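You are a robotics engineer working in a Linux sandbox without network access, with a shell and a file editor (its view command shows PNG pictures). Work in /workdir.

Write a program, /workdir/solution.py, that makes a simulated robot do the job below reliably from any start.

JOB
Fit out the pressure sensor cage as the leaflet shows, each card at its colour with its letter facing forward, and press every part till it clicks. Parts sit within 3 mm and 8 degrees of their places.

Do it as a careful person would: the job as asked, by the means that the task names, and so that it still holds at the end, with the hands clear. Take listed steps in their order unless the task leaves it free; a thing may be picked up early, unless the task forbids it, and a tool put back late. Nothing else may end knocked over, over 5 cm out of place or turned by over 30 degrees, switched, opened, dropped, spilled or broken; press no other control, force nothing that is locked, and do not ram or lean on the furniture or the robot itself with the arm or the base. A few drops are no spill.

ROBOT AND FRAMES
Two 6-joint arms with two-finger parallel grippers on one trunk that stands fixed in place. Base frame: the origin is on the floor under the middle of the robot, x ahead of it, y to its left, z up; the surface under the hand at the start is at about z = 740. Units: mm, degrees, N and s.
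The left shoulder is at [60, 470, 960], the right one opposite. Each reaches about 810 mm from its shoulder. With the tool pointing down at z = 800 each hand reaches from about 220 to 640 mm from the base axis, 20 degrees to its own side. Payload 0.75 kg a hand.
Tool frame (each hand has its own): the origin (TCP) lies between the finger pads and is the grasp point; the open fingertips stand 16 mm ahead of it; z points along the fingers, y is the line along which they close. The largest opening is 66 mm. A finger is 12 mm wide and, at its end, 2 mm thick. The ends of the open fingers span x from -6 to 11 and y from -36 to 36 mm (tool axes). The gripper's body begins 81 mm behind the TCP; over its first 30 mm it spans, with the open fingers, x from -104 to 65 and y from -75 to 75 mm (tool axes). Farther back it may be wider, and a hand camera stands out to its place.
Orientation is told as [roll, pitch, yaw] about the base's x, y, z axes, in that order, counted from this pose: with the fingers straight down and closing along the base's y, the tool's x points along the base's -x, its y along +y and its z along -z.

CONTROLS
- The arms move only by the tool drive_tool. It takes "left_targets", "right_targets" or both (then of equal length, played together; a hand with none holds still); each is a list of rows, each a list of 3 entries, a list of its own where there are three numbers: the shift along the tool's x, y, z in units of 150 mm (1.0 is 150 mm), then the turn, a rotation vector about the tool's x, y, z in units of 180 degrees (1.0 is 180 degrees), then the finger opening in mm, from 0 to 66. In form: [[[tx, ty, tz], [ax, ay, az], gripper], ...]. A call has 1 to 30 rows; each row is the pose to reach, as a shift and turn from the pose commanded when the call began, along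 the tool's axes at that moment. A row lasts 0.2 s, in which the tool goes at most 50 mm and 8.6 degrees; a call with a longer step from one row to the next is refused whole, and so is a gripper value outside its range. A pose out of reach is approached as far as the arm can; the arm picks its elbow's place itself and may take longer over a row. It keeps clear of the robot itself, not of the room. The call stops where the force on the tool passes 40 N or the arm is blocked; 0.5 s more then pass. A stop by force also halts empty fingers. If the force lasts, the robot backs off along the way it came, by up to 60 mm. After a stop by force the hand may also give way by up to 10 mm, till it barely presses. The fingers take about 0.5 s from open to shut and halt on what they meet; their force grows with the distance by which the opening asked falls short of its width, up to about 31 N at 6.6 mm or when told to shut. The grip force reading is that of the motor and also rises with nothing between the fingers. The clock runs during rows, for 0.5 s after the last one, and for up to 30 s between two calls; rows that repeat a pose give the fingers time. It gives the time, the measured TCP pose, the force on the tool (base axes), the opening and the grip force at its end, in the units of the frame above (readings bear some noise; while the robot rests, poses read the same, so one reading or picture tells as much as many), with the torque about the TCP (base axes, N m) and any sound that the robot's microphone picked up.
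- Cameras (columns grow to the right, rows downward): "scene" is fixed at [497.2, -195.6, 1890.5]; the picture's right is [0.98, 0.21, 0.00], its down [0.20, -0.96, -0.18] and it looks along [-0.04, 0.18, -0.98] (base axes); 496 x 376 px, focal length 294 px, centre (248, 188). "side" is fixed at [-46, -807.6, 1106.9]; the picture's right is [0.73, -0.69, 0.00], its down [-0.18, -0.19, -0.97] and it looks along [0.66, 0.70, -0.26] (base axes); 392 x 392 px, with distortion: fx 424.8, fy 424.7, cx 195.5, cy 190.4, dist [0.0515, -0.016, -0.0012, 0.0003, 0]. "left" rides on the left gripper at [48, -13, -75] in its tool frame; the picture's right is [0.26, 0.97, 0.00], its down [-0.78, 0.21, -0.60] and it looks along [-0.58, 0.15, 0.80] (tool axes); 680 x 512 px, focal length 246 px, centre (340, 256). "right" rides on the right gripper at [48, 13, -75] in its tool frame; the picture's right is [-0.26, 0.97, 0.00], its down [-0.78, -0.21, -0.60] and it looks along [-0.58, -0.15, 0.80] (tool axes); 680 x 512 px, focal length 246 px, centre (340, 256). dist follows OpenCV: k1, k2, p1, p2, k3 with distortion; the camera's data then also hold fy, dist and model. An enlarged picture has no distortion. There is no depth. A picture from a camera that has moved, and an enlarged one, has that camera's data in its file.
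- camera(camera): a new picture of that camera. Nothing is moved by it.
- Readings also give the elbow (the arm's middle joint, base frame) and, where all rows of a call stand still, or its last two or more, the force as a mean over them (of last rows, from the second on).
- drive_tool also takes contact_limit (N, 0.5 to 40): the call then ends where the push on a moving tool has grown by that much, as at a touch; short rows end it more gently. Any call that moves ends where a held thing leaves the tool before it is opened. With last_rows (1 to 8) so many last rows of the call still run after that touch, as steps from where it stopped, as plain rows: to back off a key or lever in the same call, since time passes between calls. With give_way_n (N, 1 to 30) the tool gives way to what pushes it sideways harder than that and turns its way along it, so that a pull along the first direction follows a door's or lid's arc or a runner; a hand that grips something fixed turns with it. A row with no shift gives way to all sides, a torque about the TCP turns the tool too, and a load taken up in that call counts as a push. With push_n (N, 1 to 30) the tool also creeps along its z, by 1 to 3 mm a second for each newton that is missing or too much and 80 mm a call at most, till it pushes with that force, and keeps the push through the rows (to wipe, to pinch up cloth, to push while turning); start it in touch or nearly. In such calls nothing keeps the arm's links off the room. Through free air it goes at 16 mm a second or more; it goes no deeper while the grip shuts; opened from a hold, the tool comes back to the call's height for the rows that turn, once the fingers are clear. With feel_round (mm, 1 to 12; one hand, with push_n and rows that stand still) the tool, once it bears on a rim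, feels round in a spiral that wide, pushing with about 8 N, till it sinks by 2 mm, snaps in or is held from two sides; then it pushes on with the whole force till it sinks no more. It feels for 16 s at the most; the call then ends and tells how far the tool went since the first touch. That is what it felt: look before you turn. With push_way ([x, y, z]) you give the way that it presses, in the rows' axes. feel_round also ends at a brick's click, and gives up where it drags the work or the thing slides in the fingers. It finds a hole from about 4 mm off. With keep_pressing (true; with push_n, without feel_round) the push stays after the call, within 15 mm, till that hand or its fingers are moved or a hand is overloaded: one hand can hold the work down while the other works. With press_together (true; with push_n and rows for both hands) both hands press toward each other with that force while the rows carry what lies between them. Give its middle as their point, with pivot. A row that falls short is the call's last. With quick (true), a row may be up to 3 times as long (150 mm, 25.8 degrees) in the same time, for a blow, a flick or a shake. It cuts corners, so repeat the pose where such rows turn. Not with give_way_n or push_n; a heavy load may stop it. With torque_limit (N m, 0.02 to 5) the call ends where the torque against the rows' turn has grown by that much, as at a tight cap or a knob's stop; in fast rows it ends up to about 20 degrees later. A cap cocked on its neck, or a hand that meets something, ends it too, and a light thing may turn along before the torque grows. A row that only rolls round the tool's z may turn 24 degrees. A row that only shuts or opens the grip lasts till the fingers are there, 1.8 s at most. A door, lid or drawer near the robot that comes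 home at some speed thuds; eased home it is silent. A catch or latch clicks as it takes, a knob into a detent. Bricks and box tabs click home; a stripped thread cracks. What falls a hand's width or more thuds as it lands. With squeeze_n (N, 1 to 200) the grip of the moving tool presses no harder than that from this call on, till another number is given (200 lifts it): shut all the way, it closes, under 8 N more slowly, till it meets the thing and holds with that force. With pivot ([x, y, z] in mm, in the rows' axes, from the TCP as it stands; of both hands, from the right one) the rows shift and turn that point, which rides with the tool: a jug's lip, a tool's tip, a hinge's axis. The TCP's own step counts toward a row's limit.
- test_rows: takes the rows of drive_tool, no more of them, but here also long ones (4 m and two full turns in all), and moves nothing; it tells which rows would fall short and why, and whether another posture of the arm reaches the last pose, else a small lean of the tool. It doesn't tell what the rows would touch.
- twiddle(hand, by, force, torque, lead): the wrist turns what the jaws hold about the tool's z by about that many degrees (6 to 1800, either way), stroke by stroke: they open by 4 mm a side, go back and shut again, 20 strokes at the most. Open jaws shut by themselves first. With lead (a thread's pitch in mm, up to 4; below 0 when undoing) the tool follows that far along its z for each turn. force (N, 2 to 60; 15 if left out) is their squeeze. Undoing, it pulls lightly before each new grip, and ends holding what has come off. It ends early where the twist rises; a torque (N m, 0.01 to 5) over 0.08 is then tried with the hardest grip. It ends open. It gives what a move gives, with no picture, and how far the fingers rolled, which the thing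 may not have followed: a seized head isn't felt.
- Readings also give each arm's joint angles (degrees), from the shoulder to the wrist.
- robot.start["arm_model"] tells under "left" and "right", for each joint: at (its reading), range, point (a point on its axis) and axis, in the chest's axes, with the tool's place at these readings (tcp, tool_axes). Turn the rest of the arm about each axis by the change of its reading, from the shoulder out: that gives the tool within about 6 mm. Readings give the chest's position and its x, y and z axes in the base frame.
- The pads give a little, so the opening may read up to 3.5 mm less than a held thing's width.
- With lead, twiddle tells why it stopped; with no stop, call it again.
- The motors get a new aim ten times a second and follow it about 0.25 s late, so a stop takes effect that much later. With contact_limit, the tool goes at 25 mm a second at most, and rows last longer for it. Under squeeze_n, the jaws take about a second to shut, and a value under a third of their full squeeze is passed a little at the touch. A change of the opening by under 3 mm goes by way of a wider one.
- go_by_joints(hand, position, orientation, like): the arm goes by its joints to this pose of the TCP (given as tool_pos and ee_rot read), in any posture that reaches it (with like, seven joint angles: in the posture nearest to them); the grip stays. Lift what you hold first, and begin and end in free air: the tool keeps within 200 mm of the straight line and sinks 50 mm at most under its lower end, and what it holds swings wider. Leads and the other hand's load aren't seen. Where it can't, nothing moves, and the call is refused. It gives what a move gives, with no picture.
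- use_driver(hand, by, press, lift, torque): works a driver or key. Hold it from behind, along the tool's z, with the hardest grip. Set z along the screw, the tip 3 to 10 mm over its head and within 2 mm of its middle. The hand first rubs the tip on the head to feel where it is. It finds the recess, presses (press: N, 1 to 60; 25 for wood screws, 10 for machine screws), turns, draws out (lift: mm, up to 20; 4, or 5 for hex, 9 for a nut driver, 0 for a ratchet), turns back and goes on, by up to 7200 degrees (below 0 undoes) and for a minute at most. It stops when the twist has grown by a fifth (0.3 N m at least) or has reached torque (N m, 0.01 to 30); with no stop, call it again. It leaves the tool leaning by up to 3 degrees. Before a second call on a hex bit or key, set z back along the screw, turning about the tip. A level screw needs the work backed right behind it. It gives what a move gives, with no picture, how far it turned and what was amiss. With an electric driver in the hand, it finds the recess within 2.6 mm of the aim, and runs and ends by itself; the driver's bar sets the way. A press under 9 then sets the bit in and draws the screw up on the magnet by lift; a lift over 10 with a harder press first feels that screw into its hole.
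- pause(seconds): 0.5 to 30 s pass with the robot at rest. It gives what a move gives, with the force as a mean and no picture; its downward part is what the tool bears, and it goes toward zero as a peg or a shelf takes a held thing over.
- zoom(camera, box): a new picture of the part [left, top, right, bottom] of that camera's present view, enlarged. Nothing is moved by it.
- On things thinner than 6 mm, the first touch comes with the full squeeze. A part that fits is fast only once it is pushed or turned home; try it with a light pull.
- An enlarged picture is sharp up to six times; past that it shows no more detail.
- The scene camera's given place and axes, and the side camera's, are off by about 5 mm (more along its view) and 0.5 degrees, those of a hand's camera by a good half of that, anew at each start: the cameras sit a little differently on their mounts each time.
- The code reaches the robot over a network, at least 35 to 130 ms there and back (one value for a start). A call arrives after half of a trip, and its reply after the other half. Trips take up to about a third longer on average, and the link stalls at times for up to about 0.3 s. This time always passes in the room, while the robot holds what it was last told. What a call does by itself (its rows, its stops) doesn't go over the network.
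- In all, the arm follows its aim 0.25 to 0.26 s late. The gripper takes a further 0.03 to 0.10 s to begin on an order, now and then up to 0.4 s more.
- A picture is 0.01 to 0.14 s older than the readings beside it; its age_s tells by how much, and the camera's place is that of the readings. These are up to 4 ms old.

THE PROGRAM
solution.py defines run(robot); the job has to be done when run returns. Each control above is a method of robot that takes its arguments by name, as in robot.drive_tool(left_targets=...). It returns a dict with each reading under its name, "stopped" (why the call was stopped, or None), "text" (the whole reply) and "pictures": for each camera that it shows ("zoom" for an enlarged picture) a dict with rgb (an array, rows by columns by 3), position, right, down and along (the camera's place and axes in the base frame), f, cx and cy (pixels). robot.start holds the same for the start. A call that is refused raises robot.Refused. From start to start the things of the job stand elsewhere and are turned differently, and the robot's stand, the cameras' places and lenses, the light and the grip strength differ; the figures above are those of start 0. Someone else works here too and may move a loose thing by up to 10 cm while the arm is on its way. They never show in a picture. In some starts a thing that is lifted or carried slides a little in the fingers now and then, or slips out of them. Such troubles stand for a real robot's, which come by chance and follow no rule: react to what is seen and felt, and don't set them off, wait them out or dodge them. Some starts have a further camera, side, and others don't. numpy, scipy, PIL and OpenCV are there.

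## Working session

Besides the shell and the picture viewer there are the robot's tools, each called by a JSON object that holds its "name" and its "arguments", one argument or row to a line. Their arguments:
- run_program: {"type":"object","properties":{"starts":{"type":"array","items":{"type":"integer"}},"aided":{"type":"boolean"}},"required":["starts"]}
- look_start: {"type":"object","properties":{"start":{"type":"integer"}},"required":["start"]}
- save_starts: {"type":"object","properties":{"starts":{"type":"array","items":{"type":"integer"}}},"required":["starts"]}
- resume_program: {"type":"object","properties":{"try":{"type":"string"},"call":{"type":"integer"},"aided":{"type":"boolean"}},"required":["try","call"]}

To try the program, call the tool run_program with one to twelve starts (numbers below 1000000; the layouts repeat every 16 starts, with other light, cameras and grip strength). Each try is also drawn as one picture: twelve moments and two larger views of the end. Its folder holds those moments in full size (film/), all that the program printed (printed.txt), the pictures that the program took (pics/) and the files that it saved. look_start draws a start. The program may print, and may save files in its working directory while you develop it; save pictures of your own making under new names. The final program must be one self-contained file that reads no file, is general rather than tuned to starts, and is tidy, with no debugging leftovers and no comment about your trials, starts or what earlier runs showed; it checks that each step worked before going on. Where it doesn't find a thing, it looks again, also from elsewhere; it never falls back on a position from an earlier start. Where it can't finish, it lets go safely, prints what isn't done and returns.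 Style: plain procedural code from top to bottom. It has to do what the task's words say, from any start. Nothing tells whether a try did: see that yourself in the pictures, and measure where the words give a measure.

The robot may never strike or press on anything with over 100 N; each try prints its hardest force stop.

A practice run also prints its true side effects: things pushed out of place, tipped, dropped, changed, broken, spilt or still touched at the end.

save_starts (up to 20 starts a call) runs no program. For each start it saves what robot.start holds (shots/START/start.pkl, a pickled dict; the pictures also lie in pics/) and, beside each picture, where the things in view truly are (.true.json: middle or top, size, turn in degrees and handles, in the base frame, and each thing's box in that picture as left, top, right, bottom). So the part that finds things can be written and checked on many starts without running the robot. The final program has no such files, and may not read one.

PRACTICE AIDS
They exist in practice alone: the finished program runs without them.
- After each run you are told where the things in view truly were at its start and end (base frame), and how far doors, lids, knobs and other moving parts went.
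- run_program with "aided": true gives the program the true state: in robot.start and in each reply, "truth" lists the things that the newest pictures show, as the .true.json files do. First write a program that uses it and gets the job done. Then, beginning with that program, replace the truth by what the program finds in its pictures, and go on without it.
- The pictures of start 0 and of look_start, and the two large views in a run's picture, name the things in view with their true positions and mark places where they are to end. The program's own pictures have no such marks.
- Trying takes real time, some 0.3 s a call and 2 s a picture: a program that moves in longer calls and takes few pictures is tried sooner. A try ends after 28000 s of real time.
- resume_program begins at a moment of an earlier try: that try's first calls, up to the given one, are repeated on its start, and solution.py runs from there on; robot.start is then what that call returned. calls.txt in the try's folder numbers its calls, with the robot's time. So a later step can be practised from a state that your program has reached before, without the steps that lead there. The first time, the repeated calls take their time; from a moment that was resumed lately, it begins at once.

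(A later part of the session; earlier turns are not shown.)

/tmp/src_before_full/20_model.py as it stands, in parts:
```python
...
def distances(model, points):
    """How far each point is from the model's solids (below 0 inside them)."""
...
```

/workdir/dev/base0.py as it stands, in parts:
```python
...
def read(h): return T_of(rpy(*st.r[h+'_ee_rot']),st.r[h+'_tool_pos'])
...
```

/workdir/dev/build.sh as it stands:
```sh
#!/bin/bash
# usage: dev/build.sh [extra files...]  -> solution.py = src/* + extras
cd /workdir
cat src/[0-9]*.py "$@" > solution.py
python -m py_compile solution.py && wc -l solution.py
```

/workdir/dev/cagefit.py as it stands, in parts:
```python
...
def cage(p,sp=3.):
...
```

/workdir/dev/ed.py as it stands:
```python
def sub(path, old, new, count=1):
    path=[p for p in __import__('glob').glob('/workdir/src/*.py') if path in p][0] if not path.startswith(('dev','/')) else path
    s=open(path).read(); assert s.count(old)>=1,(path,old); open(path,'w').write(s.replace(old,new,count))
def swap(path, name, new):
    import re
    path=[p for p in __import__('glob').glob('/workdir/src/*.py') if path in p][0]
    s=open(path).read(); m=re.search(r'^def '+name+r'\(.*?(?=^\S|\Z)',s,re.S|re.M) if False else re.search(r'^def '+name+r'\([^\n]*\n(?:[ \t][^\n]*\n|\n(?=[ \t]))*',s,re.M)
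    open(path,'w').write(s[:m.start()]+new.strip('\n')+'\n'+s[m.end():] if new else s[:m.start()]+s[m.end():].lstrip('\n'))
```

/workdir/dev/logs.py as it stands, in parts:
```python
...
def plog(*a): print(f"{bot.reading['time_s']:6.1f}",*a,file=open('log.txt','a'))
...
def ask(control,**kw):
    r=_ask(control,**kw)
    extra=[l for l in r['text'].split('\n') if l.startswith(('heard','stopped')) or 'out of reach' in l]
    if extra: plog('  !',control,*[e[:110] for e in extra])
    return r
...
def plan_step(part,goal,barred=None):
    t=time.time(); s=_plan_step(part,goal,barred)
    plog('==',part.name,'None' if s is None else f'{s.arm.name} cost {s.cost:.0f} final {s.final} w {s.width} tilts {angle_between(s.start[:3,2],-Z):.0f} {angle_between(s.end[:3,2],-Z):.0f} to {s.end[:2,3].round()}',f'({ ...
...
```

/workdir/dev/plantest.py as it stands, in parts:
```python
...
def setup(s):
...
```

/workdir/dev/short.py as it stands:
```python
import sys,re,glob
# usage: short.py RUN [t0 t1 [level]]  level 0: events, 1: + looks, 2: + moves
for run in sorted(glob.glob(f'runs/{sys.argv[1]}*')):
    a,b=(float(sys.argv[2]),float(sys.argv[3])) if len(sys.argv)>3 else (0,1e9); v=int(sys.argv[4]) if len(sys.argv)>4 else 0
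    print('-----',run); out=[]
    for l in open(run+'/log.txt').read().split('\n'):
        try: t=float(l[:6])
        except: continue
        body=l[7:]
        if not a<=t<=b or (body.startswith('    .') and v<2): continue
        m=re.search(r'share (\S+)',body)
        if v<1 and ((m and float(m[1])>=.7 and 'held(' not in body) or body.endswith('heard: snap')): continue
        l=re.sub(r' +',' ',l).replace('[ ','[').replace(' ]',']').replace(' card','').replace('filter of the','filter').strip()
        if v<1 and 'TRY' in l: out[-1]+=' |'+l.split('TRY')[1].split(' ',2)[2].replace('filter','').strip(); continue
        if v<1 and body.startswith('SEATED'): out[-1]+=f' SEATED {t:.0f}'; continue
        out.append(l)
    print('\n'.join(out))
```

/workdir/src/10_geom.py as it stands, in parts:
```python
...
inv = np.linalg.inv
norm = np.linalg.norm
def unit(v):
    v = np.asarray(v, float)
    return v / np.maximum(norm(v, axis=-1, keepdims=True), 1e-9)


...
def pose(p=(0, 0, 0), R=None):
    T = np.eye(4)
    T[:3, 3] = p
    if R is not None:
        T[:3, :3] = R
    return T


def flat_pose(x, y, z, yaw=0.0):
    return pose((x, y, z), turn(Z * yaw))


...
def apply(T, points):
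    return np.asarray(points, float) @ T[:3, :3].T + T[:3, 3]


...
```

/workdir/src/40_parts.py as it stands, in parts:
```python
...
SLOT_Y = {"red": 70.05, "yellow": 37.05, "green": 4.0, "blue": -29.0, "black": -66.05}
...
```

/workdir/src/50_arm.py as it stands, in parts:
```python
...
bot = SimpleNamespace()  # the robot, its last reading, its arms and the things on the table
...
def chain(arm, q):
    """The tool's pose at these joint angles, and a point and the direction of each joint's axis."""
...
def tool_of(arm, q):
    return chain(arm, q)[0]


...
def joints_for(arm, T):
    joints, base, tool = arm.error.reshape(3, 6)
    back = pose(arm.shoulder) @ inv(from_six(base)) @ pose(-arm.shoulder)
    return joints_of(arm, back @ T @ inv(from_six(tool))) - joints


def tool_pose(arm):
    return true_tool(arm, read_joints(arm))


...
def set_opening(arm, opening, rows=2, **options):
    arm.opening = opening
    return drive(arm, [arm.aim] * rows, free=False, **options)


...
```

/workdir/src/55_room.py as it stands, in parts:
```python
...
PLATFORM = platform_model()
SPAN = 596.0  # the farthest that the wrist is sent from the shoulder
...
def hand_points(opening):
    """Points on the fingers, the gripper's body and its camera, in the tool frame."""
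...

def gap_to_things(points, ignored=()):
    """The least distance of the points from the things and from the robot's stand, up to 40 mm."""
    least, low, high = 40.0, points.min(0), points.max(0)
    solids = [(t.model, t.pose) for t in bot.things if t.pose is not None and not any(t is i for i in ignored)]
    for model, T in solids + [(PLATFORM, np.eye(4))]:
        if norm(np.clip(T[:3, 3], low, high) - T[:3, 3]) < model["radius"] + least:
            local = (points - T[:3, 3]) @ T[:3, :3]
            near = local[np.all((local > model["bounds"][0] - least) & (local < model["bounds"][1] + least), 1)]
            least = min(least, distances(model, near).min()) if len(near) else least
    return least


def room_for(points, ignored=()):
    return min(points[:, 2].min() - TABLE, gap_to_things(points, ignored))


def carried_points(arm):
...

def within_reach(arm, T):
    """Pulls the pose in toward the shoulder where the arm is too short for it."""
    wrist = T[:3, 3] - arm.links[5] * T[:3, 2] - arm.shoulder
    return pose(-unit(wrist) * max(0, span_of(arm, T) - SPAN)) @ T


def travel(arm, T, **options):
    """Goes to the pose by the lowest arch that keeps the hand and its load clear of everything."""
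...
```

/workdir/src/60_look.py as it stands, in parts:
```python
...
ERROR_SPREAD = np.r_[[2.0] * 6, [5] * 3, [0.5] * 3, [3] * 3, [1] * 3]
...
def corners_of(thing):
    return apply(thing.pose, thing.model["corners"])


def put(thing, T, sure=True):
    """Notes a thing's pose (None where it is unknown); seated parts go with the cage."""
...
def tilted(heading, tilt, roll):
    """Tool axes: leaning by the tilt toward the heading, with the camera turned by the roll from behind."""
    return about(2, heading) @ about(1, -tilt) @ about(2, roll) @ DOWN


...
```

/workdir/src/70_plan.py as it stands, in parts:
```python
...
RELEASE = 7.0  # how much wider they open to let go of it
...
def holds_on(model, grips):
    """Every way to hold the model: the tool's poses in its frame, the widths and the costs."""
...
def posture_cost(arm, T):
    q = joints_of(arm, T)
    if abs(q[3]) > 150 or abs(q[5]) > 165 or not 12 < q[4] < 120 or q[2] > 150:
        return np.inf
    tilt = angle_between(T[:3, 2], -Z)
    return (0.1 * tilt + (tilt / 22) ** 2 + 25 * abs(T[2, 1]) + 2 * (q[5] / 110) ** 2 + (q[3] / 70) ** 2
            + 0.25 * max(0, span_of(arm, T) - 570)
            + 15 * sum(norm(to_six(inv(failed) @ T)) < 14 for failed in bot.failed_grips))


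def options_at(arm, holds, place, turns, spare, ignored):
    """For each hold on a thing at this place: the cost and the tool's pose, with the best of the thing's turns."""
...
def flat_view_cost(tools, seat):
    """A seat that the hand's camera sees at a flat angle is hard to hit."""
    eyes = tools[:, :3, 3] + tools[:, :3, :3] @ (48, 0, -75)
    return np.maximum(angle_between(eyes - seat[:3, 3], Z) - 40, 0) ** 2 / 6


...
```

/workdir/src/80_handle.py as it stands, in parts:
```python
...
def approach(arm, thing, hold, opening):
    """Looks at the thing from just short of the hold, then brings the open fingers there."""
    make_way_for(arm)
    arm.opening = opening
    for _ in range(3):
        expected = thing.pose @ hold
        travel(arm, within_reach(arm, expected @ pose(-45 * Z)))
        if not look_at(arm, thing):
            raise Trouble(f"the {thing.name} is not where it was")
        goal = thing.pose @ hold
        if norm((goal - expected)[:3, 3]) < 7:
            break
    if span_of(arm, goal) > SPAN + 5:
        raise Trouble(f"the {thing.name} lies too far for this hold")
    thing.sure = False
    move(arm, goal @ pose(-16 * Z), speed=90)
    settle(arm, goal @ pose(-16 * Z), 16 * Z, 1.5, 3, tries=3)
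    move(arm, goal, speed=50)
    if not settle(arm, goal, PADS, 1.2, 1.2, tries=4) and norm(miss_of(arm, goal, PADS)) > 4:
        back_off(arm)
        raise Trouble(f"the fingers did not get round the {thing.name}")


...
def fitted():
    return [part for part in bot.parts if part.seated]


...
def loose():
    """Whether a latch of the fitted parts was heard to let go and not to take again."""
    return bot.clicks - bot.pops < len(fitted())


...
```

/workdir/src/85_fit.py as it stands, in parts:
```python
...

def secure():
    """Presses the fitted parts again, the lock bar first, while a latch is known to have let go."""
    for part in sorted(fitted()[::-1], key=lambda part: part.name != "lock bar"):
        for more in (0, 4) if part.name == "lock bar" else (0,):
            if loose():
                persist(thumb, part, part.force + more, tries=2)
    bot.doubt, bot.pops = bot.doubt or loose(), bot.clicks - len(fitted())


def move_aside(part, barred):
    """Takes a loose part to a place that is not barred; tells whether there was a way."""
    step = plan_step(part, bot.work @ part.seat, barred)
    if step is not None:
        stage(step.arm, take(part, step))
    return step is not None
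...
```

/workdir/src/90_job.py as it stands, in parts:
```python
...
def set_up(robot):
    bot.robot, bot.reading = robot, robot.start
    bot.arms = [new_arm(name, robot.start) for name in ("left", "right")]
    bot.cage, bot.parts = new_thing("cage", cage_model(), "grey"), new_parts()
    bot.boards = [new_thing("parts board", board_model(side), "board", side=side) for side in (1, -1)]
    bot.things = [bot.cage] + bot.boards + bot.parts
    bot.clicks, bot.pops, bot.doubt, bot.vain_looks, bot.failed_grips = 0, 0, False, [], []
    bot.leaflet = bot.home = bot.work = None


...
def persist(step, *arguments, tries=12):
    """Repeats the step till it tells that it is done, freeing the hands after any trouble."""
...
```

```bash
cd /workdir && python dev/short.py 027_start53 608 680 2 | cut -c1-190; grep "628.9.*reach" runs/027_start53/log.txt
```

```text
----- runs/027_start53
608.4 . r move/travel 11 [559.3 -376.6 910.5] F [-4.1 -0.7 -0.8] w 65.8
608.4 #86 inspect terminal block share 0.95 moved [0.6 -1. 0.9 0.3 0.5 -1.] at [584.7 -364.4 748.6] up 1.0
608.4 INSPECTED terminal block (array([585., -364., 766.]), array([-0., 0., 1.]))
608.4 == terminal block right cost 23 final True w 32 tilts 5 6 to [347. 70.] (2s, real 688)
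612.2 . r move/travel 5 [591.7 -367. 829.6] F [-4.6 -1.5 0.6] w 43.3
612.2 #87 look terminal block share 1.00 moved [-0.2 0. 0. -0.1 0.1 0.1] at [584.5 -364.3 748.7] up 1.0
613.5 . r move/approach 3 [592.5 -362.1 803.4] F [0.1 -0.2 1.6] w 43.3
614.3 . r nudge/settle 1 [590.1 -362.8 802.3] F [0.1 0.3 0.5] w 43.3
615.1 . r nudge/settle 1 [589.6 -363.6 800.] F [0.8 0.3 -0.2] w 43.3
615.8 . r nudge/settle 1 [588.1 -365.1 800.1] F [3.7 1.7 -1.] w 43.3
617.0 . r move/approach 3 [589.9 -364.9 790.5] F [0.4 0.8 1.2] w 43.3
617.8 . r nudge/settle 1 [588.9 -364.7 785.3] F [-0.1 0.3 0.6] w 43.3
619.4 . r set_opening/grip 4 [589. -364.7 784.3] F [1.4 0.8 5.6] w 30.9
620.5 . r move/take 3 [585.8 -365. 801.2] F [-0.1 0.3 -2.3] w 30.9
626.7 . r move/travel 26 [348.8 58. 907.7] F [-0.7 -1.5 0.8] w 30.9
626.7 #88 held terminal block share 0.88 moved [0. 0.5 0.5 0.1 -0.3 0.1] at [350.6 62.8 871.6] up 1.0
626.7 #89 look cage share 0.84 moved [-0.8 -2.5 -0.9 -0.7 0.9 0.4] at [340.6 -48.4 739.4] up 1.0
628.9 . r move/travel 4 [344.4 62.2 815.9] F [-2.5 -4. 0.4] w 30.9
628.9 #90 held terminal block share 0.88 moved [-0.4 -0.1 -0.4 0.4 0.4 -0.] at [344.4 66.5 779.3] up 1.0
628.9 #91 look cage share 0.83 moved [0.7 2.7 0.6 0.1 0.3 -0.] at [341.3 -45.7 740.] up 1.0
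628.9 ! drive_tool right hand out of reach, approached as far as the arm can: row 3 (row 3: joint 2 at its end (1 is at the shoul
630.7 . r move/enter 3 [349.1 68.1 808.6] F [-1.5 -3.1 0.3] w 30.9 miss [-1.05 -2.84 6.44 -0.31]
631.5 . r nudge/enter 1 [345.3 71.7 803.5] F [0.2 -0.2 0.6] w 30.9 miss [0.49 2.25 1.33 0.04]
632.3 . r nudge/enter 1 [344.3 70.6 802.6] F [-1.6 -1.3 -0.6] w 30.9 miss [-1.23 2.66 0.36 0.17]
633.2 . r nudge/enter 1 [349. 73.3 809.9] F [-0.2 2.4 -1.4] w 30.9 miss [4.12 -0.29 7.77 0.28]
633.9 . r nudge/enter 1 [347.4 69.3 803.1] F [0.5 -0.2 0.6] w 30.9 miss [-0.89 -0.79 0.93 -0.02]
634.7 . r nudge/enter 1 [348.7 72.7 808.1] F [-0.5 -0.7 -0.7] w 30.9 miss [3.22 -0.27 5.91 -0.16]
635.5 . r dip/enter 1 [347.9 71.7 797.5] F [3.6 8.1 1.7] w 30.9 miss [2.04 0.08 -4.64 -0.27]
635.5 TRY termin IN [2. 0.1 -4.6]
635.5 ! drive_tool heard: snap
636.6 . r push/press_home 2 [346.7 68.4 790.6] F [5.2 8. 20.2] w 30.9 miss [-1.35 -0.38 -11.56 -0.44]
637.6 . r push/leave_in_seat 2 [346.3 68.6 790.3] F [5.1 10.6 7.9] w 30.9
638.6 . r set_opening/let_go 2 [344.2 66.8 786.6] F [3.3 7. 7.9] w 38.6
638.6 ! drive_tool heard: pop
640.0 . r move/back_off 4 [338.4 60. 825.5] F [1.9 7. -1.3] w 38.9
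640.0 SEATED terminal block
648.2 . r move/travel 34 [321.1 -47.7 877.3] F [0. -0.8 0.] w 3.6
648.2 #92 look(0.70) lock bar share 0.93 moved [1.7 -1.8 3.2 1.8 7.5 -1.5] at [325.7 -47.6 782.9] up 0.99
649.6 . r move/travel 3 [337.5 -50.7 879.8] F [-3. -3.6 0.5] w 3.6
649.6 #93 look lock bar share 0.92 moved [-0.7 1.4 1.2 0.3 1.6 0.4] at [325.1 -46.1 784.1] up 0.99
651.0 . r move/approach 3 [336.1 -44.6 852.8] F [-0.1 -0.9 1.5] w 3.6
652.1 . r move/approach 3 [333.4 -43.8 837.8] F [-0.6 -0.1 0.2] w 3.6
652.9 . r nudge/settle 1 [332.4 -45.8 835.9] F [0. -0.2 1.1] w 3.6
653.9 . r push/thumb 2 [332.9 -46.7 835.5] F [2.1 1.2 33.5] w 3.7
654.9 . r push/thumb 2 [331.9 -46.2 835.7] F [-0.9 -1.8 0.4] w 3.6
656.2 . r move/back_off 4 [335.4 -47.6 874.6] F [-0.3 0.6 -2.] w 3.6
656.2 THUMB lock bar 22 0
657.4 . r move/travel 2 [339.3 -46.4 879.3] F [0. 0.2 -1.3] w 3.6
657.4 #94 look lock bar share 0.85 moved [-0.3 -1.4 -0.3 0.4 -0.7 0.] at [324.8 -47.5 783.8] up 0.99
658.7 . r move/approach 3 [337.7 -47.4 857.3] F [-0.2 -0.1 1.8] w 3.6
659.5 . r nudge/settle 1 [335. -47.9 851.4] F [-2.3 -2.4 0.3] w 3.6
660.7 . r move/approach 3 [332.6 -46.3 835.3] F [1. 0. 1.5] w 3.6
661.9 . r push/thumb 2 [333.1 -46.5 835.7] F [3.5 2.4 36.2] w 3.6
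663.2 . r push/thumb 2 [332.5 -47. 835.6] F [0.9 1.4 -0.1] w 3.6
664.6 . r move/back_off 4 [334.6 -48.4 876.8] F [-0.2 0.1 -1.6] w 3.6
664.6 THUMB lock bar 26 0
668.1 . r move/travel 14 [216. -511.4 980.5] F [0.4 0.3 -1.5] w 3.6
671.5 . l move/travel 14 [345.5 78.6 838.9] F [-1.8 3. 1.] w 3.3
671.5 #95 look(0.67) terminal block share 0.86 moved [-2.3 -4.5 -0.8 -2.7 -3. 1.3] at [345.1 70.1 753.1] up 1.0
672.9 . l move/approach 3 [344.2 70.7 820.8] F [2.9 -2.7 -2.2] w 3.3
673.7 . l nudge/settle 1 [341.2 72.7 822.] F [0.9 -0.5 -0.6] w 3.3
674.4 . l nudge/settle 1 [342.1 71.6 822.7] F [0.3 0. -2.2] w 3.3
675.6 . l move/approach 3 [345.7 68.2 811.1] F [-0.2 0.1 1.] w 3.3
676.4 . l nudge/settle 1 [344.4 70.3 808.2] F [0.3 1.3 0.9] w 3.3
677.4 . l push/thumb 2 [343.5 72. 805.9] F [2.9 -4. 21.] w 3.3
678.3 . l push/thumb 2 [343.3 71.7 806.1] F [-0.5 1.4 3.5] w 3.4
679.7 . l move/back_off 4 [339.7 74.5 848.6] F [-0.4 0.8 -1.6] w 3.3
679.7 THUMB terminal block 17 0
 628.9   ! drive_tool right hand out of reach, approached as far as the arm can: row 3 (row 3: joint 2 at its end (1 is at the shoul
```

```bash
cd /workdir && python - <<'E'
exec(open('dev/ed.py').read())
swap('55_','span_of','''
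def wrist_of(arm, T):
    """Where the pose puts the wrist, from the shoulder."""
    _, base, tool = arm.error.reshape(3, 6)
    wrist = np.radians(np.cross(tool[3:], Z)) * arm.links[5] - tool[:3] - arm.links[5] * Z
    return T[..., :3, 3] + T[..., :3, :3] @ wrist - arm.shoulder - base[:3]


def span_of(arm, T):
    """How far the pose stretches the arm; low down it counts for more, as the shoulder meets its stop."""
    wrist = wrist_of(arm, T)
    span = norm(wrist, axis=-1)
    bend = np.radians(0.8 - arm.stop - arm.error[1]) - np.arcsin(wrist[..., 2] / span)
    return span + np.maximum(SPAN - sum(arm.links[1:3]) * np.cos(np.maximum(bend, 0)), 0)
''')
swap('55_','within_reach','''
def within_reach(arm, T):
    """Pulls the pose in toward the shoulder where the arm is too short for it."""
    return pose(-unit(wrist_of(arm, T)) * max(0, span_of(arm, T) - SPAN)) @ T
''')
sub('70_','0.25 * max(0, span_of(arm, T) - 570)','(max(0, span_of(arm, T) - 566) / 8) ** 2')
swap('55_','gap_to_things','''
def gap_to_things(points, ignored=()):
    """The least distance of the points from the things and from the robot's stand, up to 40 mm.

    The fitted lock bar, which a touch can lever off, counts as nearer than it is.
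    """
    least, low, high = 40.0, points.min(0), points.max(0)
    solids = [(t.model, t.pose, 3 * (t is bot.bar and t.seated)) for t in bot.things
              if t.pose is not None and not any(t is i for i in ignored)]
    for model, T, berth in solids + [(PLATFORM, np.eye(4), 0)]:
        if norm(np.clip(T[:3, 3], low, high) - T[:3, 3]) < model["radius"] + least + berth:
            local, (first, last) = (points - T[:3, 3]) @ T[:3, :3], model["bounds"]
            near = local[np.all((local > first - least - berth) & (local < last + least + berth), 1)]
            least = min(least, distances(model, near).min() - berth) if len(near) else least
    return least
''')
sub('90_','''    bot.things = [bot.cage] + bot.boards + bot.parts
''','''    bot.things, bot.bar = [bot.cage] + bot.boards + bot.parts, bot.parts[len(SLOT_Y)]
''')
swap('85_','secure','''
def secure():
    """Mends a latch that has let go: presses the lock bar, the weakest, then fits it anew, then presses the others."""
    bar = bot.bar
    if bar.seated and loose():
        persist(thumb, bar, bar.force, tries=2)
    if bar.seated and loose():
        bar.seated, bar.sure = False, bar.pose is not None
        persist(advance, bar)
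    for part in fitted()[::-1]:
        if part is not bar and loose():
            persist(thumb, part, part.force, tries=2)
    bot.doubt, bot.pops = bot.doubt or loose(), bot.clicks - len(fitted())
''')
E
cat > /tmp/t1.py <<'E'
__name__='x'
exec(open('/workdir/dev/plantest.py').read())
setup(5)
# check wrist_of against the full model
arm=bot.arms[1]; arm.error=np.random.RandomState(1).randn(18)*ERROR_SPREAD
T=pose((350,50,800),tilted(60,10,30)); q=joints_for(arm,T)+arm.error[:6]; print(norm(chain(arm,q)[1][4]-arm.shoulder),norm(wrist_of(arm,T)))
arm.error*=0
for y in (-45,0,35):
  setup(5); bot.work=flat_pose(335,y,740); bot.cage.pose=bot.work
  for p in bot.parts[:10]: p.seated=True
  put(bot.cage,bot.work)
  for p in bot.parts[10:]:
    p.holds=holds_on(p.model,p.grips); goal=bot.cage.pose@p.seat
    for arm in bot.arms:
        c,tools=options_at(arm,p.holds,goal,p.turns,RELEASE,[p]); c=c+p.holds[2]+flat_view_cost(tools,goal); k=c.argmin()
        print(y,p.name,arm.name,round(c[k],1),'w',p.holds[1][k],'z',tools[k][:3,2].round(2),'close',tools[k][:3,1].round(2),'room',round(room_for(apply(tools[k],hand_points(round(p.holds[1][k]+RELEASE))),[p]),1) if np.isfinite(c[k]) else None)
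  p=bot.bar; p.seated=False; st=plan_step(p,p.pose); print('bar refit',st.arm.name,round(st.cost),st.final,st.width,st.start[:3,2].round(2))
E
OMP_NUM_THREADS=1 timeout 300 python /tmp/t1.py
```

```text
557.947217820738 557.9247014620645
-45 terminal block left 10.2 w 32 z [-0.   -0.17 -0.98] close [-1.  0.  0.] room 5.3
-45 terminal block right 36.2 w 32 z [ 0.    0.17 -0.98] close [-1.  0.  0.] room 1.8
-45 fuse carrier left inf w 19 z [0. 0. 0.] close [0. 0. 0.] room None
-45 fuse carrier right 5.5 w 19 z [ 0.  0. -1.] close [-0.97 -0.26  0.  ] room 5.7
bar refit right 9 True 25.4 [ 0.26 -0.   -0.97]
0 terminal block left 10.0 w 32 z [-0.   -0.17 -0.98] close [-1.  0.  0.] room 5.3
0 terminal block right inf w 16 z [0. 0. 0.] close [0. 0. 0.] room None
0 fuse carrier left 47.6 w 19 z [ 0.48 -0.13 -0.87] close [0.26 0.97 0.  ] room 2.0
0 fuse carrier right 5.4 w 19 z [ 0.  0. -1.] close [-0.97 -0.26  0.  ] room 5.7
bar refit left 9 True 25.4 [ 0.26 -0.   -0.97]
35 terminal block left 9.8 w 32 z [-0.   -0.17 -0.98] close [-1.  0.  0.] room 5.3
35 terminal block right inf w 16 z [0. 0. 0.] close [0. 0. 0.] room None
35 fuse carrier left 18.2 w 19 z [ 0.04 -0.17 -0.98] close [0.97 0.26 0.  ] room 6.4
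35 fuse carrier right 5.4 w 19 z [ 0.  0. -1.] close [-0.97 -0.26  0.  ] room 5.7
bar refit left 9 True 25.4 [ 0.26 -0.   -0.97]
```

```bash
cd /workdir && python - <<'E'
exec(open('dev/ed.py').read())
sub('55_','3 * (t is bot.bar and t.seated)','4 * (t is bot.bar and t.seated)')
E
cat > dev/exp8.py <<'E'

# experiment: parts are dropped on purpose on the way to their seats, to test the recovery
DROP=SimpleNamespace(rng=None,done=set())
_line_up=line_up
def line_up(arm,spin):
    part=arm.held
    if DROP.rng is None: DROP.rng=np.random.RandomState(int(abs(bot.robot.start['left_tool_pos'][0]*10+bot.robot.start['right_tool_pos'][2]*100))%100000)
    if part.name not in DROP.done:
        DROP.done.add(part.name)
        if DROP.rng.rand()<.6:
            top=max(corners_of(t)[:,2].max() for t in bot.things if t is bot.cage or t.seated)
            seat=bot.cage.pose@part.seat@spin; goal=pose(Z*(top+16-seat[2,3]))@seat@inv(arm.hold); now=tool_pose(arm)
            f=DROP.rng.uniform(.15,.95); p=now[:3,3]+f*(goal[:3,3]-now[:3,3]); p[2]=max(p[2],goal[2,3])
            travel(arm,within_reach(arm,pose(p,tool_of(arm,(1-f)*joints_for(arm,now)+f*joints_for(arm,goal))[:3,:3])))
            plog('DROP',part.name,round(f,2),(tool_pose(arm)@arm.hold)[:3,3].round())
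            set_opening(arm,arm.width+14); set_opening(arm,0,rows=4)
    return _line_up(arm,spin)
_run=run
def run(robot):
    _run(robot)
_advance=advance
def advance(part):
    if part.name=='terminal block' and 'refit' not in DROP.done:
        DROP.done.add('refit'); plog('REFIT BAR'); bot.bar.seated=False; bot.bar.sure=True; persist(_advance,bot.bar)
    return _advance(part)
E
dev/build.sh dev/logs.py dev/exp8.py && python -c "import solution"
```

```text
2039 solution.py
```

```bash
cd /workdir && python - <<'E'
exec(open('dev/ed.py').read())
sub('dev/exp8.py',"            set_opening(arm,arm.width+14); set_opening(arm,0,rows=4)\n","            set_opening(arm,arm.width+14); DROP.watch=part; set_opening(arm,0,rows=4)\n")
open('dev/exp8.py','a').write('''
_scene_view=scene_view
def scene_view():
    r=ask('camera',camera='scene'); tr=r.get('truth')
    tr=tr.get('things',tr) if isinstance(tr,dict) else tr
    try:
        for p in bot.parts:
            if p.pose is None and not p.seated and bot.work is not None:
                key=p.name.split()[0].replace('filter','line')
                plog('TRUTH',p.name,[(np.round(t['centre']).tolist(),t.get('tilt')) for t in tr if t['name'].startswith(key) and abs(t['centre'][2]-837)>1.5])
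    except Exception as e: plog('LOGERR',repr(e),str(tr)[:300])
    return _scene_view()
''')
E
dev/build.sh dev/logs.py dev/exp8.py && python -c "import solution"
```

```text
2051 solution.py
```

{"name": "run_program", "arguments": {
  "starts": [56,58,59,60],
  "aided": true
}}

```text
start 56: the program ran to its end; ended at 2582 s after 1980 calls; force stops 2, the hardest at 40 N; side effects: none; picture: runs/028_start56/film.png
truly, at the start (base frame, mm): sensor cage middle [584.0, 46.0, 766.0], turned -93.0 degrees; red sensor card middle [588.0, 420.0, 785.0], turned -90.0 degrees; yellow sensor card middle [588.0, 320.0, 785.0], turned -90.0 degrees; green sensor card middle [588.0, 470.0, 785.0], turned -90.0 degrees; blue sensor card middle [588.0, 370.0, 785.0], turned -90.0 degrees; black controller card middle [667.0, 269.0, 781.0], turned 75.0 degrees; lock bar middle [729.0, -272.0, 762.0], turned -58.0 degrees; line filter middle [533.0, -362.0, 765.0], turned 100.0 degrees; line filter middle [654.0, -428.0, 757.0], turned 122.0 degrees; line filter middle [553.0, -437.0, 757.0], turned 113.0 degrees; line filter middle [413.0, -230.0, 757.0], turned -143.0 degrees; terminal block middle [512.0, -229.0, 766.0], turned -139.0 degrees; fuse carrier middle [611.0, -374.0, 765.0], turned 97.0 degrees; parts board middle [578.0, -250.0, 753.0], turned -90.0 degrees
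truly, at the end (base frame, mm): sensor cage middle [582.0, 50.0, 766.0], turned -91.0 degrees; red sensor card middle [588.0, 120.0, 791.0], turned -91.0 degrees; yellow sensor card middle [588.0, 88.0, 791.0], turned -91.0 degrees; green sensor card middle [587.0, 55.0, 791.0], turned -92.0 degrees; blue sensor card middle [587.0, 21.0, 791.0], turned -91.0 degrees; black controller card middle [586.0, -15.0, 787.0], turned -91.0 degrees; lock bar middle [563.0, 51.0, 798.0], turned -91.0 degrees; line filter middle [600.0, 88.0, 837.0], turned 125.0 degrees; line filter middle [599.0, 55.0, 837.0], turned -108.0 degrees; line filter middle [171.0, -426.0, 751.0], turned 143.0 degrees; line filter middle [600.0, 120.0, 837.0], turned -10.0 degrees; terminal block middle [512.0, -229.0, 766.0], turned -139.0 degrees; fuse carrier middle [601.0, -387.0, 751.0], turned 139.0 degrees
Trouble: the red card slipped.
Trouble: the yellow card slipped.
Trouble: the green card slipped.
Trouble: the blue card slipped.
Trouble: the blue card slipped.
Trouble: the black card slipped.
Trouble: the fingers did not get round the lock bar.
Trouble: the lock bar does not go in.
Trouble: the filter of the red card is not where it was.
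Trouble: the filter of the red card slipped.
Trouble: the right hand was stopped on its way.
Trouble: the filter of the yellow card slipped.
Trouble: the filter of the green card slipped.
Trouble: the left hand was stopped on its way.
Trouble: the filter of the blue card slipped.
Trouble: the filter of the blue card is not to be found.
Trouble: the filter of the blue card is not to be found.
Trouble: the filter of the blue card is not to be found.
Trouble: the filter of the blue card is not to be found.
Trouble: the filter of the blue card is not to be found.
Trouble: the filter of the blue card is not to be found.
Trouble: the filter of the blue card is not to be found.
Trouble: the filter of the blue card is not to be found.
Trouble: the filter of the blue card is not to be found.
Trouble: the filter of the blue card is not to be found.
Trouble: the filter of the blue card is not to be found.
Not done: the filter of the blue card is not fitted; the terminal block is not fitted; the fuse carrier is not fitted.

start 58: the program ran to its end; ended at 1960 s after 1129 calls; force stops 0; side effects: none; picture: runs/028_start58/film.png
truly, at the start (base frame, mm): sensor cage middle [582.0, 13.0, 766.0], turned -91.0 degrees; red sensor card middle [588.0, 370.0, 785.0], turned -90.0 degrees; yellow sensor card middle [588.0, 270.0, 785.0], turned -90.0 degrees; green sensor card middle [588.0, 420.0, 785.0], turned -90.0 degrees; blue sensor card middle [588.0, 320.0, 785.0], turned -90.0 degrees; black controller card middle [678.0, 252.0, 781.0], turned -172.0 degrees; lock bar middle [658.0, -300.0, 765.0], turned -90.0 degrees; line filter middle [696.0, -351.0, 765.0], turned 45.0 degrees; line filter middle [486.0, -139.0, 757.0], turned -23.0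 degrees; line filter middle [462.0, -207.0, 765.0], turned 90.0 degrees; line filter middle [365.0, -156.0, 757.0], turned -123.0 degrees; terminal block middle [495.0, -404.0, 766.0], turned -90.0 degrees; fuse carrier middle [545.0, -467.0, 757.0], turned -78.0 degrees; parts board middle [578.0, -300.0, 753.0], turned -90.0 degrees
truly, at the end (base frame, mm): sensor cage middle [580.0, 9.0, 766.0], turned -91.0 degrees; red sensor card middle [586.0, 79.0, 791.0], turned -91.0 degrees; yellow sensor card middle [586.0, 46.0, 791.0], turned -91.0 degrees; green sensor card middle [585.0, 13.0, 792.0], turned -90.0 degrees; blue sensor card middle [585.0, -20.0, 791.0], turned -91.0 degrees; black controller card middle [584.0, -57.0, 787.0], turned -91.0 degrees; lock bar middle [561.0, 9.0, 798.0], turned -91.0 degrees; line filter middle [597.0, -21.0, 837.0], turned -53.0 degrees; line filter middle [598.0, 46.0, 837.0], turned -22.0 degrees; line filter middle [598.0, 79.0, 837.0], turned -39.0 degrees; line filter middle [596.0, 13.0, 838.0], turned -74.0 degrees; terminal block middle [587.0, 129.0, 772.0], turned -90.0 degrees; fuse carrier middle [583.0, -111.0, 773.0], turned 50.0 degrees
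Trouble: the red card slipped.
Trouble: the yellow card slipped.
Trouble: the green card slipped.
Trouble: the blue card slipped.
Trouble: the black card slipped.
Trouble: the filter of the red card slipped.
Trouble: there is no way to take the filter of the red card.
Trouble: there is no way to take the filter of the red card.
Trouble: the filter of the yellow card slipped.
Trouble: the filter of the blue card slipped.
Trouble: the terminal block slipped.
All parts are fitted and have clicked.

start 59: the program ran to its end; ended at 2236 s after 1314 calls; force stops 5, the hardest at 45 N; side effects: none; picture: runs/028_start59/film.png
truly, at the start (base frame, mm): sensor cage middle [584.0, 18.0, 766.0], turned -88.0 degrees; red sensor card middle [587.0, 364.0, 785.0], turned -89.0 degrees; yellow sensor card middle [589.0, 264.0, 785.0], turned -89.0 degrees; green sensor card middle [586.0, 414.0, 785.0], turned -89.0 degrees; blue sensor card middle [588.0, 314.0, 785.0], turned -89.0 degrees; black controller card middle [590.0, 212.0, 781.0], turned -89.0 degrees; lock bar middle [709.0, -242.0, 764.0], turned 180.0 degrees; line filter middle [469.0, -381.0, 765.0], turned -174.0 degrees; line filter middle [370.0, -139.0, 757.0], turned 178.0 degrees; line filter middle [576.0, -282.0, 765.0], turned 25.0 degrees; line filter middle [515.0, -491.0, 757.0], turned -60.0 degrees; terminal block middle [433.0, -111.0, 758.0], turned -133.0 degrees; fuse carrier middle [509.0, -305.0, 765.0], turned -27.0 degrees; parts board middle [578.0, -300.0, 753.0], turned -90.0 degrees
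truly, at the end (base frame, mm): sensor cage middle [585.0, 9.0, 766.0], turned -88.0 degrees; red sensor card middle [588.0, 79.0, 791.0], turned -88.0 degrees; yellow sensor card middle [589.0, 46.0, 791.0], turned -87.0 degrees; green sensor card middle [590.0, 13.0, 791.0], turned -87.0 degrees; blue sensor card middle [592.0, -20.0, 791.0], turned -87.0 degrees; black controller card middle [593.0, -57.0, 787.0], turned -87.0 degrees; lock bar middle [567.0, 8.0, 798.0], turned -88.0 degrees; line filter middle [601.0, 47.0, 837.0], turned 38.0 degrees; line filter middle [600.0, 79.0, 837.0], turned 162.0 degrees; line filter middle [602.0, 13.0, 837.0], turned 159.0 degrees; line filter middle [604.0, -20.0, 837.0], turned 119.0 degrees; terminal block middle [586.0, 129.0, 772.0], turned 92.0 degrees; fuse carrier middle [385.0, -272.0, 757.0], turned -107.0 degrees
Trouble: the red card slipped.
Trouble: the yellow card slipped.
Trouble: the green card slipped.
Trouble: the right hand was stopped on its way.
Trouble: the filter of the red card slipped.
Trouble: the fingers did not get round the lock bar.
Trouble: the fingers did not get round the lock bar.
Trouble: the filter of the yellow card slipped.
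Trouble: the filter of the green card slipped.
Trouble: the fingers did not get round the filter of the green card.
Trouble: the filter of the green card is not seen between the fingers.
Trouble: the filter of the blue card slipped.
Trouble: the right hand was stopped on its way.
Trouble: the right hand was stopped on its way.
Trouble: the right hand was stopped on its way.
Trouble: the right hand was stopped on its way.
Trouble: the filter of the blue card is not seen between the fingers.
Trouble: the terminal block slipped.
Trouble: the fuse carrier has to be taken anew.
Trouble: there is no way to take the fuse carrier.
Trouble: there is no way to take the fuse carrier.
Trouble: there is no way to take the fuse carrier.
Trouble: there is no way to take the fuse carrier.
Trouble: there is no way to take the fuse carrier.
Trouble: there is no way to take the fuse carrier.
Trouble: there is no way to take the fuse carrier.
Trouble: there is no way to take the fuse carrier.
Trouble: there is no way to take the fuse carrier.
Trouble: there is no way to take the fuse carrier.
Trouble: there is no way to take the fuse carrier.
Not done: the fuse carrier is not fitted.

start 60: the program ran to its end; ended at 1521 s after 951 calls; force stops 0; side effects: none; picture: runs/028_start60/film.png
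truly, at the start (base frame, mm): sensor cage middle [580.0, -59.0, 766.0], turned -85.0 degrees; red sensor card middle [588.0, 320.0, 785.0], turned -90.0 degrees; yellow sensor card middle [588.0, 220.0, 785.0], turned -90.0 degrees; green sensor card middle [588.0, 370.0, 785.0], turned -90.0 degrees; blue sensor card middle [588.0, 270.0, 785.0], turned -90.0 degrees; black controller card middle [588.0, 168.0, 781.0], turned -90.0 degrees; lock bar middle [484.0, -239.0, 765.0], turned -4.0 degrees; line filter middle [689.0, -129.0, 757.0], turned -82.0 degrees; line filter middle [400.0, -156.0, 757.0], turned 148.0 degrees; line filter middle [557.0, -513.0, 757.0], turned -150.0 degrees; line filter middle [490.0, -344.0, 765.0], turned 78.0 degrees; terminal block middle [778.0, -327.0, 758.0], turned 18.0 degrees; fuse carrier middle [608.0, -279.0, 765.0], turned -176.0 degrees; parts board middle [578.0, -350.0, 753.0], turned -90.0 degrees; parts board middle [578.0, 270.0, 750.0], turned -90.0 degrees
truly, at the end (base frame, mm): sensor cage middle [577.0, -55.0, 766.0], turned -93.0 degrees; red sensor card middle [586.0, 14.0, 791.0], turned -92.0 degrees; yellow sensor card middle [584.0, -19.0, 791.0], turned -93.0 degrees; green sensor card middle [583.0, -51.0, 791.0], turned -92.0 degrees; blue sensor card middle [581.0, -84.0, 791.0], turned -93.0 degrees; black controller card middle [580.0, -121.0, 787.0], turned -92.0 degrees; lock bar middle [559.0, -54.0, 798.0], turned 87.0 degrees; line filter middle [593.0, -85.0, 837.0], turned 56.0 degrees; line filter middle [596.0, -20.0, 837.0], turned 165.0 degrees; line filter middle [595.0, -52.0, 837.0], turned -107.0 degrees; line filter middle [597.0, 14.0, 837.0], turned -91.0 degrees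; terminal block middle [588.0, 64.0, 772.0], turned 88.0 degrees; fuse carrier middle [635.0, -166.0, 757.0], turned 150.0 degrees
Trouble: the filter of the yellow card is not where it was.
Trouble: the yellow card slipped.
Trouble: the blue card slipped.
Trouble: the filter of the red card slipped.
Trouble: the filter of the blue card slipped.
Trouble: the fuse carrier slipped.
Trouble: there is no way to take the fuse carrier.
Trouble: there is no way to take the fuse carrier.
Trouble: there is no way to take the fuse carrier.
Trouble: there is no way to take the fuse carrier.
Trouble: there is no way to take the fuse carrier.
Trouble: there is no way to take the fuse carrier.
Trouble: there is no way to take the fuse carrier.
Trouble: there is no way to take the fuse carrier.
Trouble: there is no way to take the fuse carrier.
Trouble: there is no way to take the fuse carrier.
Trouble: there is no way to take the fuse carrier.
Not done: the fuse carrier is not fitted.
```

```bash
cd /workdir
for s in 56 58 59 60; do echo "== $s"; grep -h "DROP\|TRUTH\|TROUBLE\|stopped\|pop\|REFIT\|LOGERR" runs/028_start$s/log.txt | grep -v slipped | cut -c1-130 | sed 's/filter of the/f/; s/ card//g' | awk '{k=$0; sub(/^ *[0-9.]+ /,"",k); if(k!=p && k!=pp) print; pp=p; p=k}' | head -34; done
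```

```text
== 56
 129.1 DROP red 0.66 [438. 205. 817.]
 135.6 TRUTH red [([438.0, 155.0, 749.0], 90)]
 204.5 DROP yellow 0.62 [443. 164. 848.]
 211.3 TRUTH yellow [([454.0, 108.0, 749.0], 90)]
 332.3 DROP green 0.71 [422. 164. 851.]
 338.9 TRUTH green [([480.0, 174.0, 774.0], 90)]
 473.4 DROP blue 0.53 [453. 162. 844.]
 480.4 TRUTH blue [([417.0, 207.0, 756.0], 90)]
 580.0   ! drive_tool heard: thud stopped in row 12 (left hand): the held thing left the tool; the commanded pose is now the measu
 586.8 TRUTH blue [([223.0, 350.0, 749.0], 90)]
 711.4 DROP black 0.37 [551. 158. 845.]
 718.3 TRUTH black [([566.0, 128.0, 773.0], 0)]
 811.5 TROUBLE the fingers did not get round the lock bar
1046.7 TROUBLE the lock bar does not go in
1117.5 TROUBLE the f red is not where it was
1134.8 TRUTH f red [([533.0, -362.0, 765.0], 0), ([654.0, -428.0, 757.0], 0), ([553.0, -437.0, 757.0], 0), ([366.
1157.5 DROP f red 0.37 [365. -73. 841.]
1164.4 TRUTH f red [([533.0, -362.0, 765.0], 0), ([654.0, -428.0, 757.0], 0), ([553.0, -437.0, 757.0], 0), ([433.
1212.9   ! drive_tool heard: pop stopped in row 5 (right hand): the force on the tool passed its limit at 40 N (the readings are f
1214.3 TROUBLE the right hand was stopped on its way
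1240.0 DROP f yellow 0.81 [388.   7. 870.]
1247.4 TRUTH f yellow [([656.0, 223.0, 752.0], 125), ([654.0, -428.0, 757.0], 0), ([553.0, -437.0, 757.0], 0)]
1425.5 DROP f green 0.79 [412. -45. 873.]
1432.7 TRUTH f green [([563.0, -4.0, 751.0], 90), ([553.0, -437.0, 757.0], 0)]
1479.2   ! drive_tool stopped in row 18 (left hand): the force on the tool passed its limit at 40 N (the readings are from after t
1483.6 TROUBLE the left hand was stopped on its way
1588.7 DROP f blue 0.27 [ 495. -319.  869.]
1595.1 TRUTH f blue [([171.0, -426.0, 751.0], 90)]
1673.0 TROUBLE the f blue is not to be found
1759.8 TROUBLE the f blue is not to be found
1848.0 TROUBLE the f blue is not to be found
1935.4 TROUBLE the f blue is not to be found
2023.0 TROUBLE the f blue is not to be found
2109.3 TROUBLE the f blue is not to be found
== 58
 171.7 TRUTH red [([588.0, 371.0, 785.0], 0)]
 226.1 DROP yellow 0.62 [436. 139. 845.]
 233.2 TRUTH yellow [([389.0, 163.0, 761.0], 90)]
 355.2 DROP green 0.52 [459. 216. 844.]
 361.7 TRUTH green [([444.0, 257.0, 755.0], 91)]
 467.9 DROP blue 0.18 [545. 266. 844.]
 475.7 TRUTH blue [([326.0, 306.0, 749.0], 90)]
 618.5 DROP black 0.92 [335. -19. 832.]
 626.8 TRUTH black [([321.0, -64.0, 797.0], 64)]
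1276.2 DROP f red 0.86 [368.  46. 840.]
1283.8 TRUTH f red [([696.0, -351.0, 765.0], 0), ([335.0, -307.0, 757.0], 0), ([361.0, 28.0, 831.0], 40), ([309.0
1289.7 TROUBLE there is no way to take the f red
1437.0 DROP f yellow 0.76 [350. -34. 864.]
1444.3 TRUTH f yellow [([696.0, -351.0, 765.0], 0), ([342.0, -27.0, 832.0], 46), ([309.0, -259.0, 757.0], 0)]
1559.4 DROP f blue 0.43 [ 550. -201.  873.]
1567.0 TRUTH f blue [([540.0, -231.0, 759.0], 90)]
1695.4 REFIT BAR
1715.1   ! drive_tool heard: pop
1794.4 DROP terminal block 0.19 [425.  21. 873.]
1803.9 TRUTH terminal block [([417.0, 17.0, 758.0], 0)]
== 59
 154.2 DROP red 0.9 [359. 100. 817.]
 161.0 TRUTH red [([364.0, 104.0, 813.0], 0)]
 232.3 DROP yellow 0.78 [386.  88. 849.]
 239.6 TRUTH yellow [([540.0, 78.0, 749.0], 90)]
 308.8 DROP green 0.32 [499. 282. 847.]
 315.2 TRUTH green [([503.0, 286.0, 785.0], 0)]
 447.7   ! drive_tool stopped in row 1 (right hand): the force on the tool passed its limit at 45 N (the readings are from after t
 448.9 TROUBLE the right hand was stopped on its way
 574.2 DROP f red 0.92 [360.  19. 831.]
 581.9 TRUTH f red [([566.0, 48.0, 751.0], 90), ([369.0, -141.0, 757.0], 0), ([576.0, -282.0, 765.0], 0), ([515.0
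 611.7   ! drive_tool heard: pop
 683.2 TROUBLE the fingers did not get round the lock bar
 715.1 DROP f yellow 0.92 [376. -27. 865.]
 722.5 TRUTH f yellow [([566.0, 48.0, 751.0], 90), ([576.0, -282.0, 765.0], 0), ([414.0, -24.0, 751.0], 90)]
 785.4 DROP f green 0.89 [363. -37. 857.]
 792.6 TRUTH f green [([444.0, -486.0, 751.0], 90), ([414.0, -24.0, 751.0], 90)]
 851.6 TROUBLE the fingers did not get round the f green
 942.9 TROUBLE the f green is not seen between the fingers
1029.6 TRUTH f blue [([414.0, -24.0, 751.0], 90)]
1132.5 DROP f blue 0.87 [343. -84. 858.]
1139.5 TRUTH f blue [([441.0, -214.0, 751.0], 92)]
1183.9   ! drive_tool stopped in row 1 (right hand): the force on the tool passed its limit at 40 N (the readings are from after t
1184.8 TROUBLE the right hand was stopped on its way
1223.3   ! drive_tool stopped in row 1 (right hand): the force on the tool passed its limit at 43 N (the readings are from after t
1266.7   ! drive_tool stopped in row 1 (right hand): the force on the tool passed its limit at 40 N (the readings are from after t
1411.1 TROUBLE the f blue is not seen between the fingers
1481.4 REFIT BAR
1508.8   ! drive_tool heard: pop
1595.5 DROP terminal block 0.56 [376.  71. 870.]
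1603.6 TRUTH terminal block [([496.0, -9.0, 748.0], 90)]
1785.5 TROUBLE the fuse carrier has to be taken anew
1803.3 TROUBLE there is no way to take the fuse carrier
1838.3 TRUTH fuse carrier [([385.0, -272.0, 757.0], 180)]
== 60
 111.0 TROUBLE the f yellow is not where it was
 126.5 TRUTH f yellow [([689.0, -129.0, 757.0], 0), ([346.0, -89.0, 757.0], 0), ([557.0, -513.0, 757.0], 0), ([49
 258.3 DROP yellow 0.74 [407.  53. 845.]
 265.6 TRUTH yellow [([546.0, 102.0, 753.0], 90)]
 438.7 DROP blue 0.56 [449.  81. 846.]
 446.0 TRUTH blue [([463.0, 113.0, 754.0], 82)]
 618.0 DROP f red 0.84 [376. -33. 841.]
 625.8 TRUTH f red [([689.0, -129.0, 757.0], 0), ([387.0, -303.0, 757.0], 0), ([557.0, -513.0, 757.0], 0), ([477.
 813.0 DROP f blue 0.84 [413. -84. 872.]
 820.2 TRUTH f blue [([448.0, -217.0, 750.0], 90)]
 924.6 REFIT BAR
 947.8   ! drive_tool heard: pop
1069.0 DROP fuse carrier 0.43 [ 497. -230.  876.]
1075.7 TRUTH fuse carrier [([481.0, -159.0, 757.0], 180)]
1080.8 TROUBLE there is no way to take the fuse carrier
```

```bash
cd /workdir && python dev/short.py 028_start56 1195 1216 2 | cut -c1-170; python dev/short.py 028_start56 1455 1484 2 | cut -c1-170;  python dev/short.py 028_start59 436 449 2 | cut -c1-170; python dev/short.py 028_start59 1150 1186 2 | cut -c1-170
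```

```text
----- runs/028_start56
1205.7 . r move/travel 33 [338.1 130. 861.5] F [-0.5 1.5 0.7] w 19.6
1205.7 #140 held filter red share 0.97 moved [-0.5 -0.2 -0. 0.1 -0.1 0.] at [350.6 133.6 842.] up 1.0
1205.7 #141 look cage share 0.92 moved [1.3 -0.1 0.7 0.1 -0.1 0.1] at [336.4 62.7 740.6] up 1.0
1206.8 . r move/enter 1 [339.4 129.8 848.7] F [-1.7 -3.9 2.3] w 19.6 miss [-0.69 0.14 0.89 0.19]
1207.5 . r nudge/enter 1 [339.5 130.2 849.5] F [-0.3 -2.2 0.1] w 19.6 miss [-0.1 0.3 1.73 -0.09]
1208.3 . r nudge/enter 1 [339.6 131.1 851.2] F [-0.2 -2. -0.9] w 19.6 miss [0.87 0.6 3.39 -0.03]
1209.0 . r dip/enter 1 [339.7 130.1 844.9] F [0. -4.5 1.3] w 19.6 miss [-0.21 0.06 -2.92 -0.14]
1209.0 TRY filter IN [-0.2 0.1 -2.9]
1209.0 ! drive_tool heard: snap
1210.1 . r push/press_home 2 [340.3 130.3 840.9] F [-0.7 -2.5 17.1] w 19.6 miss [0.06 -0.42 -6.98 -0.14]
1211.0 . r push/leave_in_seat 2 [339.9 131.8 840.7] F [-3.5 -8.4 6.] w 19.6
1212.1 . r set_opening/let_go 2 [338.9 130.9 832.1] F [-1.1 -4.6 2.5] w 34.5
1212.1 ! drive_tool right hand out of reach, approached as far as the arm can: row 1 (row 1: the arm would meet the robot's body;
1212.9 . r move/back_off 4 [336.4 129. 829.6] F [1.9 4.9 -1.1] w 34.5
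1212.9 SEATED filter red
1212.9 ! drive_tool heard: pop stopped in row 5 (right hand): the force on the tool passed its limit at 40 N (the readings are from after the
1214.3 TROUBLE the right hand was stopped on its way
1214.3 . r move/travel 19 [335.7 121. 832.1] F [1. -1.7 -2.3] w 64.8
----- runs/028_start56
1479.2 . r move/travel 22 [222.2 -515.2 984.3] F [0.7 -0.8 -0.1] w 66.0
1479.2 ! drive_tool stopped in row 18 (left hand): the force on the tool passed its limit at 40 N (the readings are from after the
1483.6 TROUBLE the left hand was stopped on its way
1483.6 . l move/travel 18 [538.1 44.2 762.1] F [3.7 -3.5 0.7] w 33.4
1483.6 == filter green left cost 78 final True w 21 tilts 33 61 to [340. 51.] (80s, real 2045)
----- runs/028_start59
441.9 . r move/travel 24 [676.5 -241.9 818.4] F [-0.7 -0.6 1.8] w 23.3
441.9 #63 look lock bar share 0.94 moved [-0.2 -0. 1. 0.2 0.4 -0.] at [702.7 -246.2 747.3] up 1.0
443.2 . r move/approach 3 [690.3 -240. 800.1] F [-8.3 -2.5 7.5] w 23.4
443.9 . r nudge/settle 1 [690.8 -240. 799.7] F [-8. -0.8 12.2] w 23.3
444.7 . r nudge/settle 1 [691.7 -240. 799.5] F [-8.7 -1.3 18.2] w 23.3
445.4 . r nudge/settle 1 [692.2 -240.4 799.3] F [-5.1 0.3 18.6] w 22.9
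446.8 . r move/approach 4 [703.8 -240. 797.9] F [-13.1 -0.6 26.1] w 23.3
447.7 . r nudge/settle 1 [704.6 -240.2 797.3] F [-7.3 1. 34.2] w 23.3
447.7 ! drive_tool stopped in row 1 (right hand): the force on the tool passed its limit at 45 N (the readings are from after the
448.9 TROUBLE the right hand was stopped on its way
448.9 . r nudge/settle 1 [704.5 -239.4 799.9] F [-5.1 -1.8 1.4] w 23.4
----- runs/028_start59
1178.2 . r move/travel 9 [429.2 -217.8 808.7] F [1.1 0.6 1.4] w 33.0
1178.2 #142 look filter blue share 0.92 moved [-0.3 0.5 0.5 0.3 -0.5 -0.1] at [448.9 -208.5 751.9] up -0.01
1179.5 . r move/approach 3 [429.1 -218.3 782.1] F [-1.9 -0.9 0.5] w 33.0
1180.2 . r nudge/settle 1 [427.9 -216.9 781.] F [1.2 0.8 0.1] w 33.0
1181.2 . r nudge/settle 1 [422.6 -216.1 779.] F [1.1 0.8 -1.7] w 33.0
1182.4 . r move/approach 3 [426.8 -217.2 767.4] F [-15.7 -9.8 19.6] w 32.7
1183.1 . r nudge/settle 1 [429.1 -215.7 767.4] F [-19.8 -9.6 24.4] w 32.7
1183.9 . r nudge/settle 1 [429.7 -215.4 767.3] F [-21.3 -12. 28.2] w 32.0
1183.9 ! drive_tool stopped in row 1 (right hand): the force on the tool passed its limit at 40 N (the readings are from after the
1184.8 TROUBLE the right hand was stopped on its way
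1184.8 . r nudge/settle 1 [430.5 -214.7 768.1] F [0. -0.3 0.3] w 33.2
```

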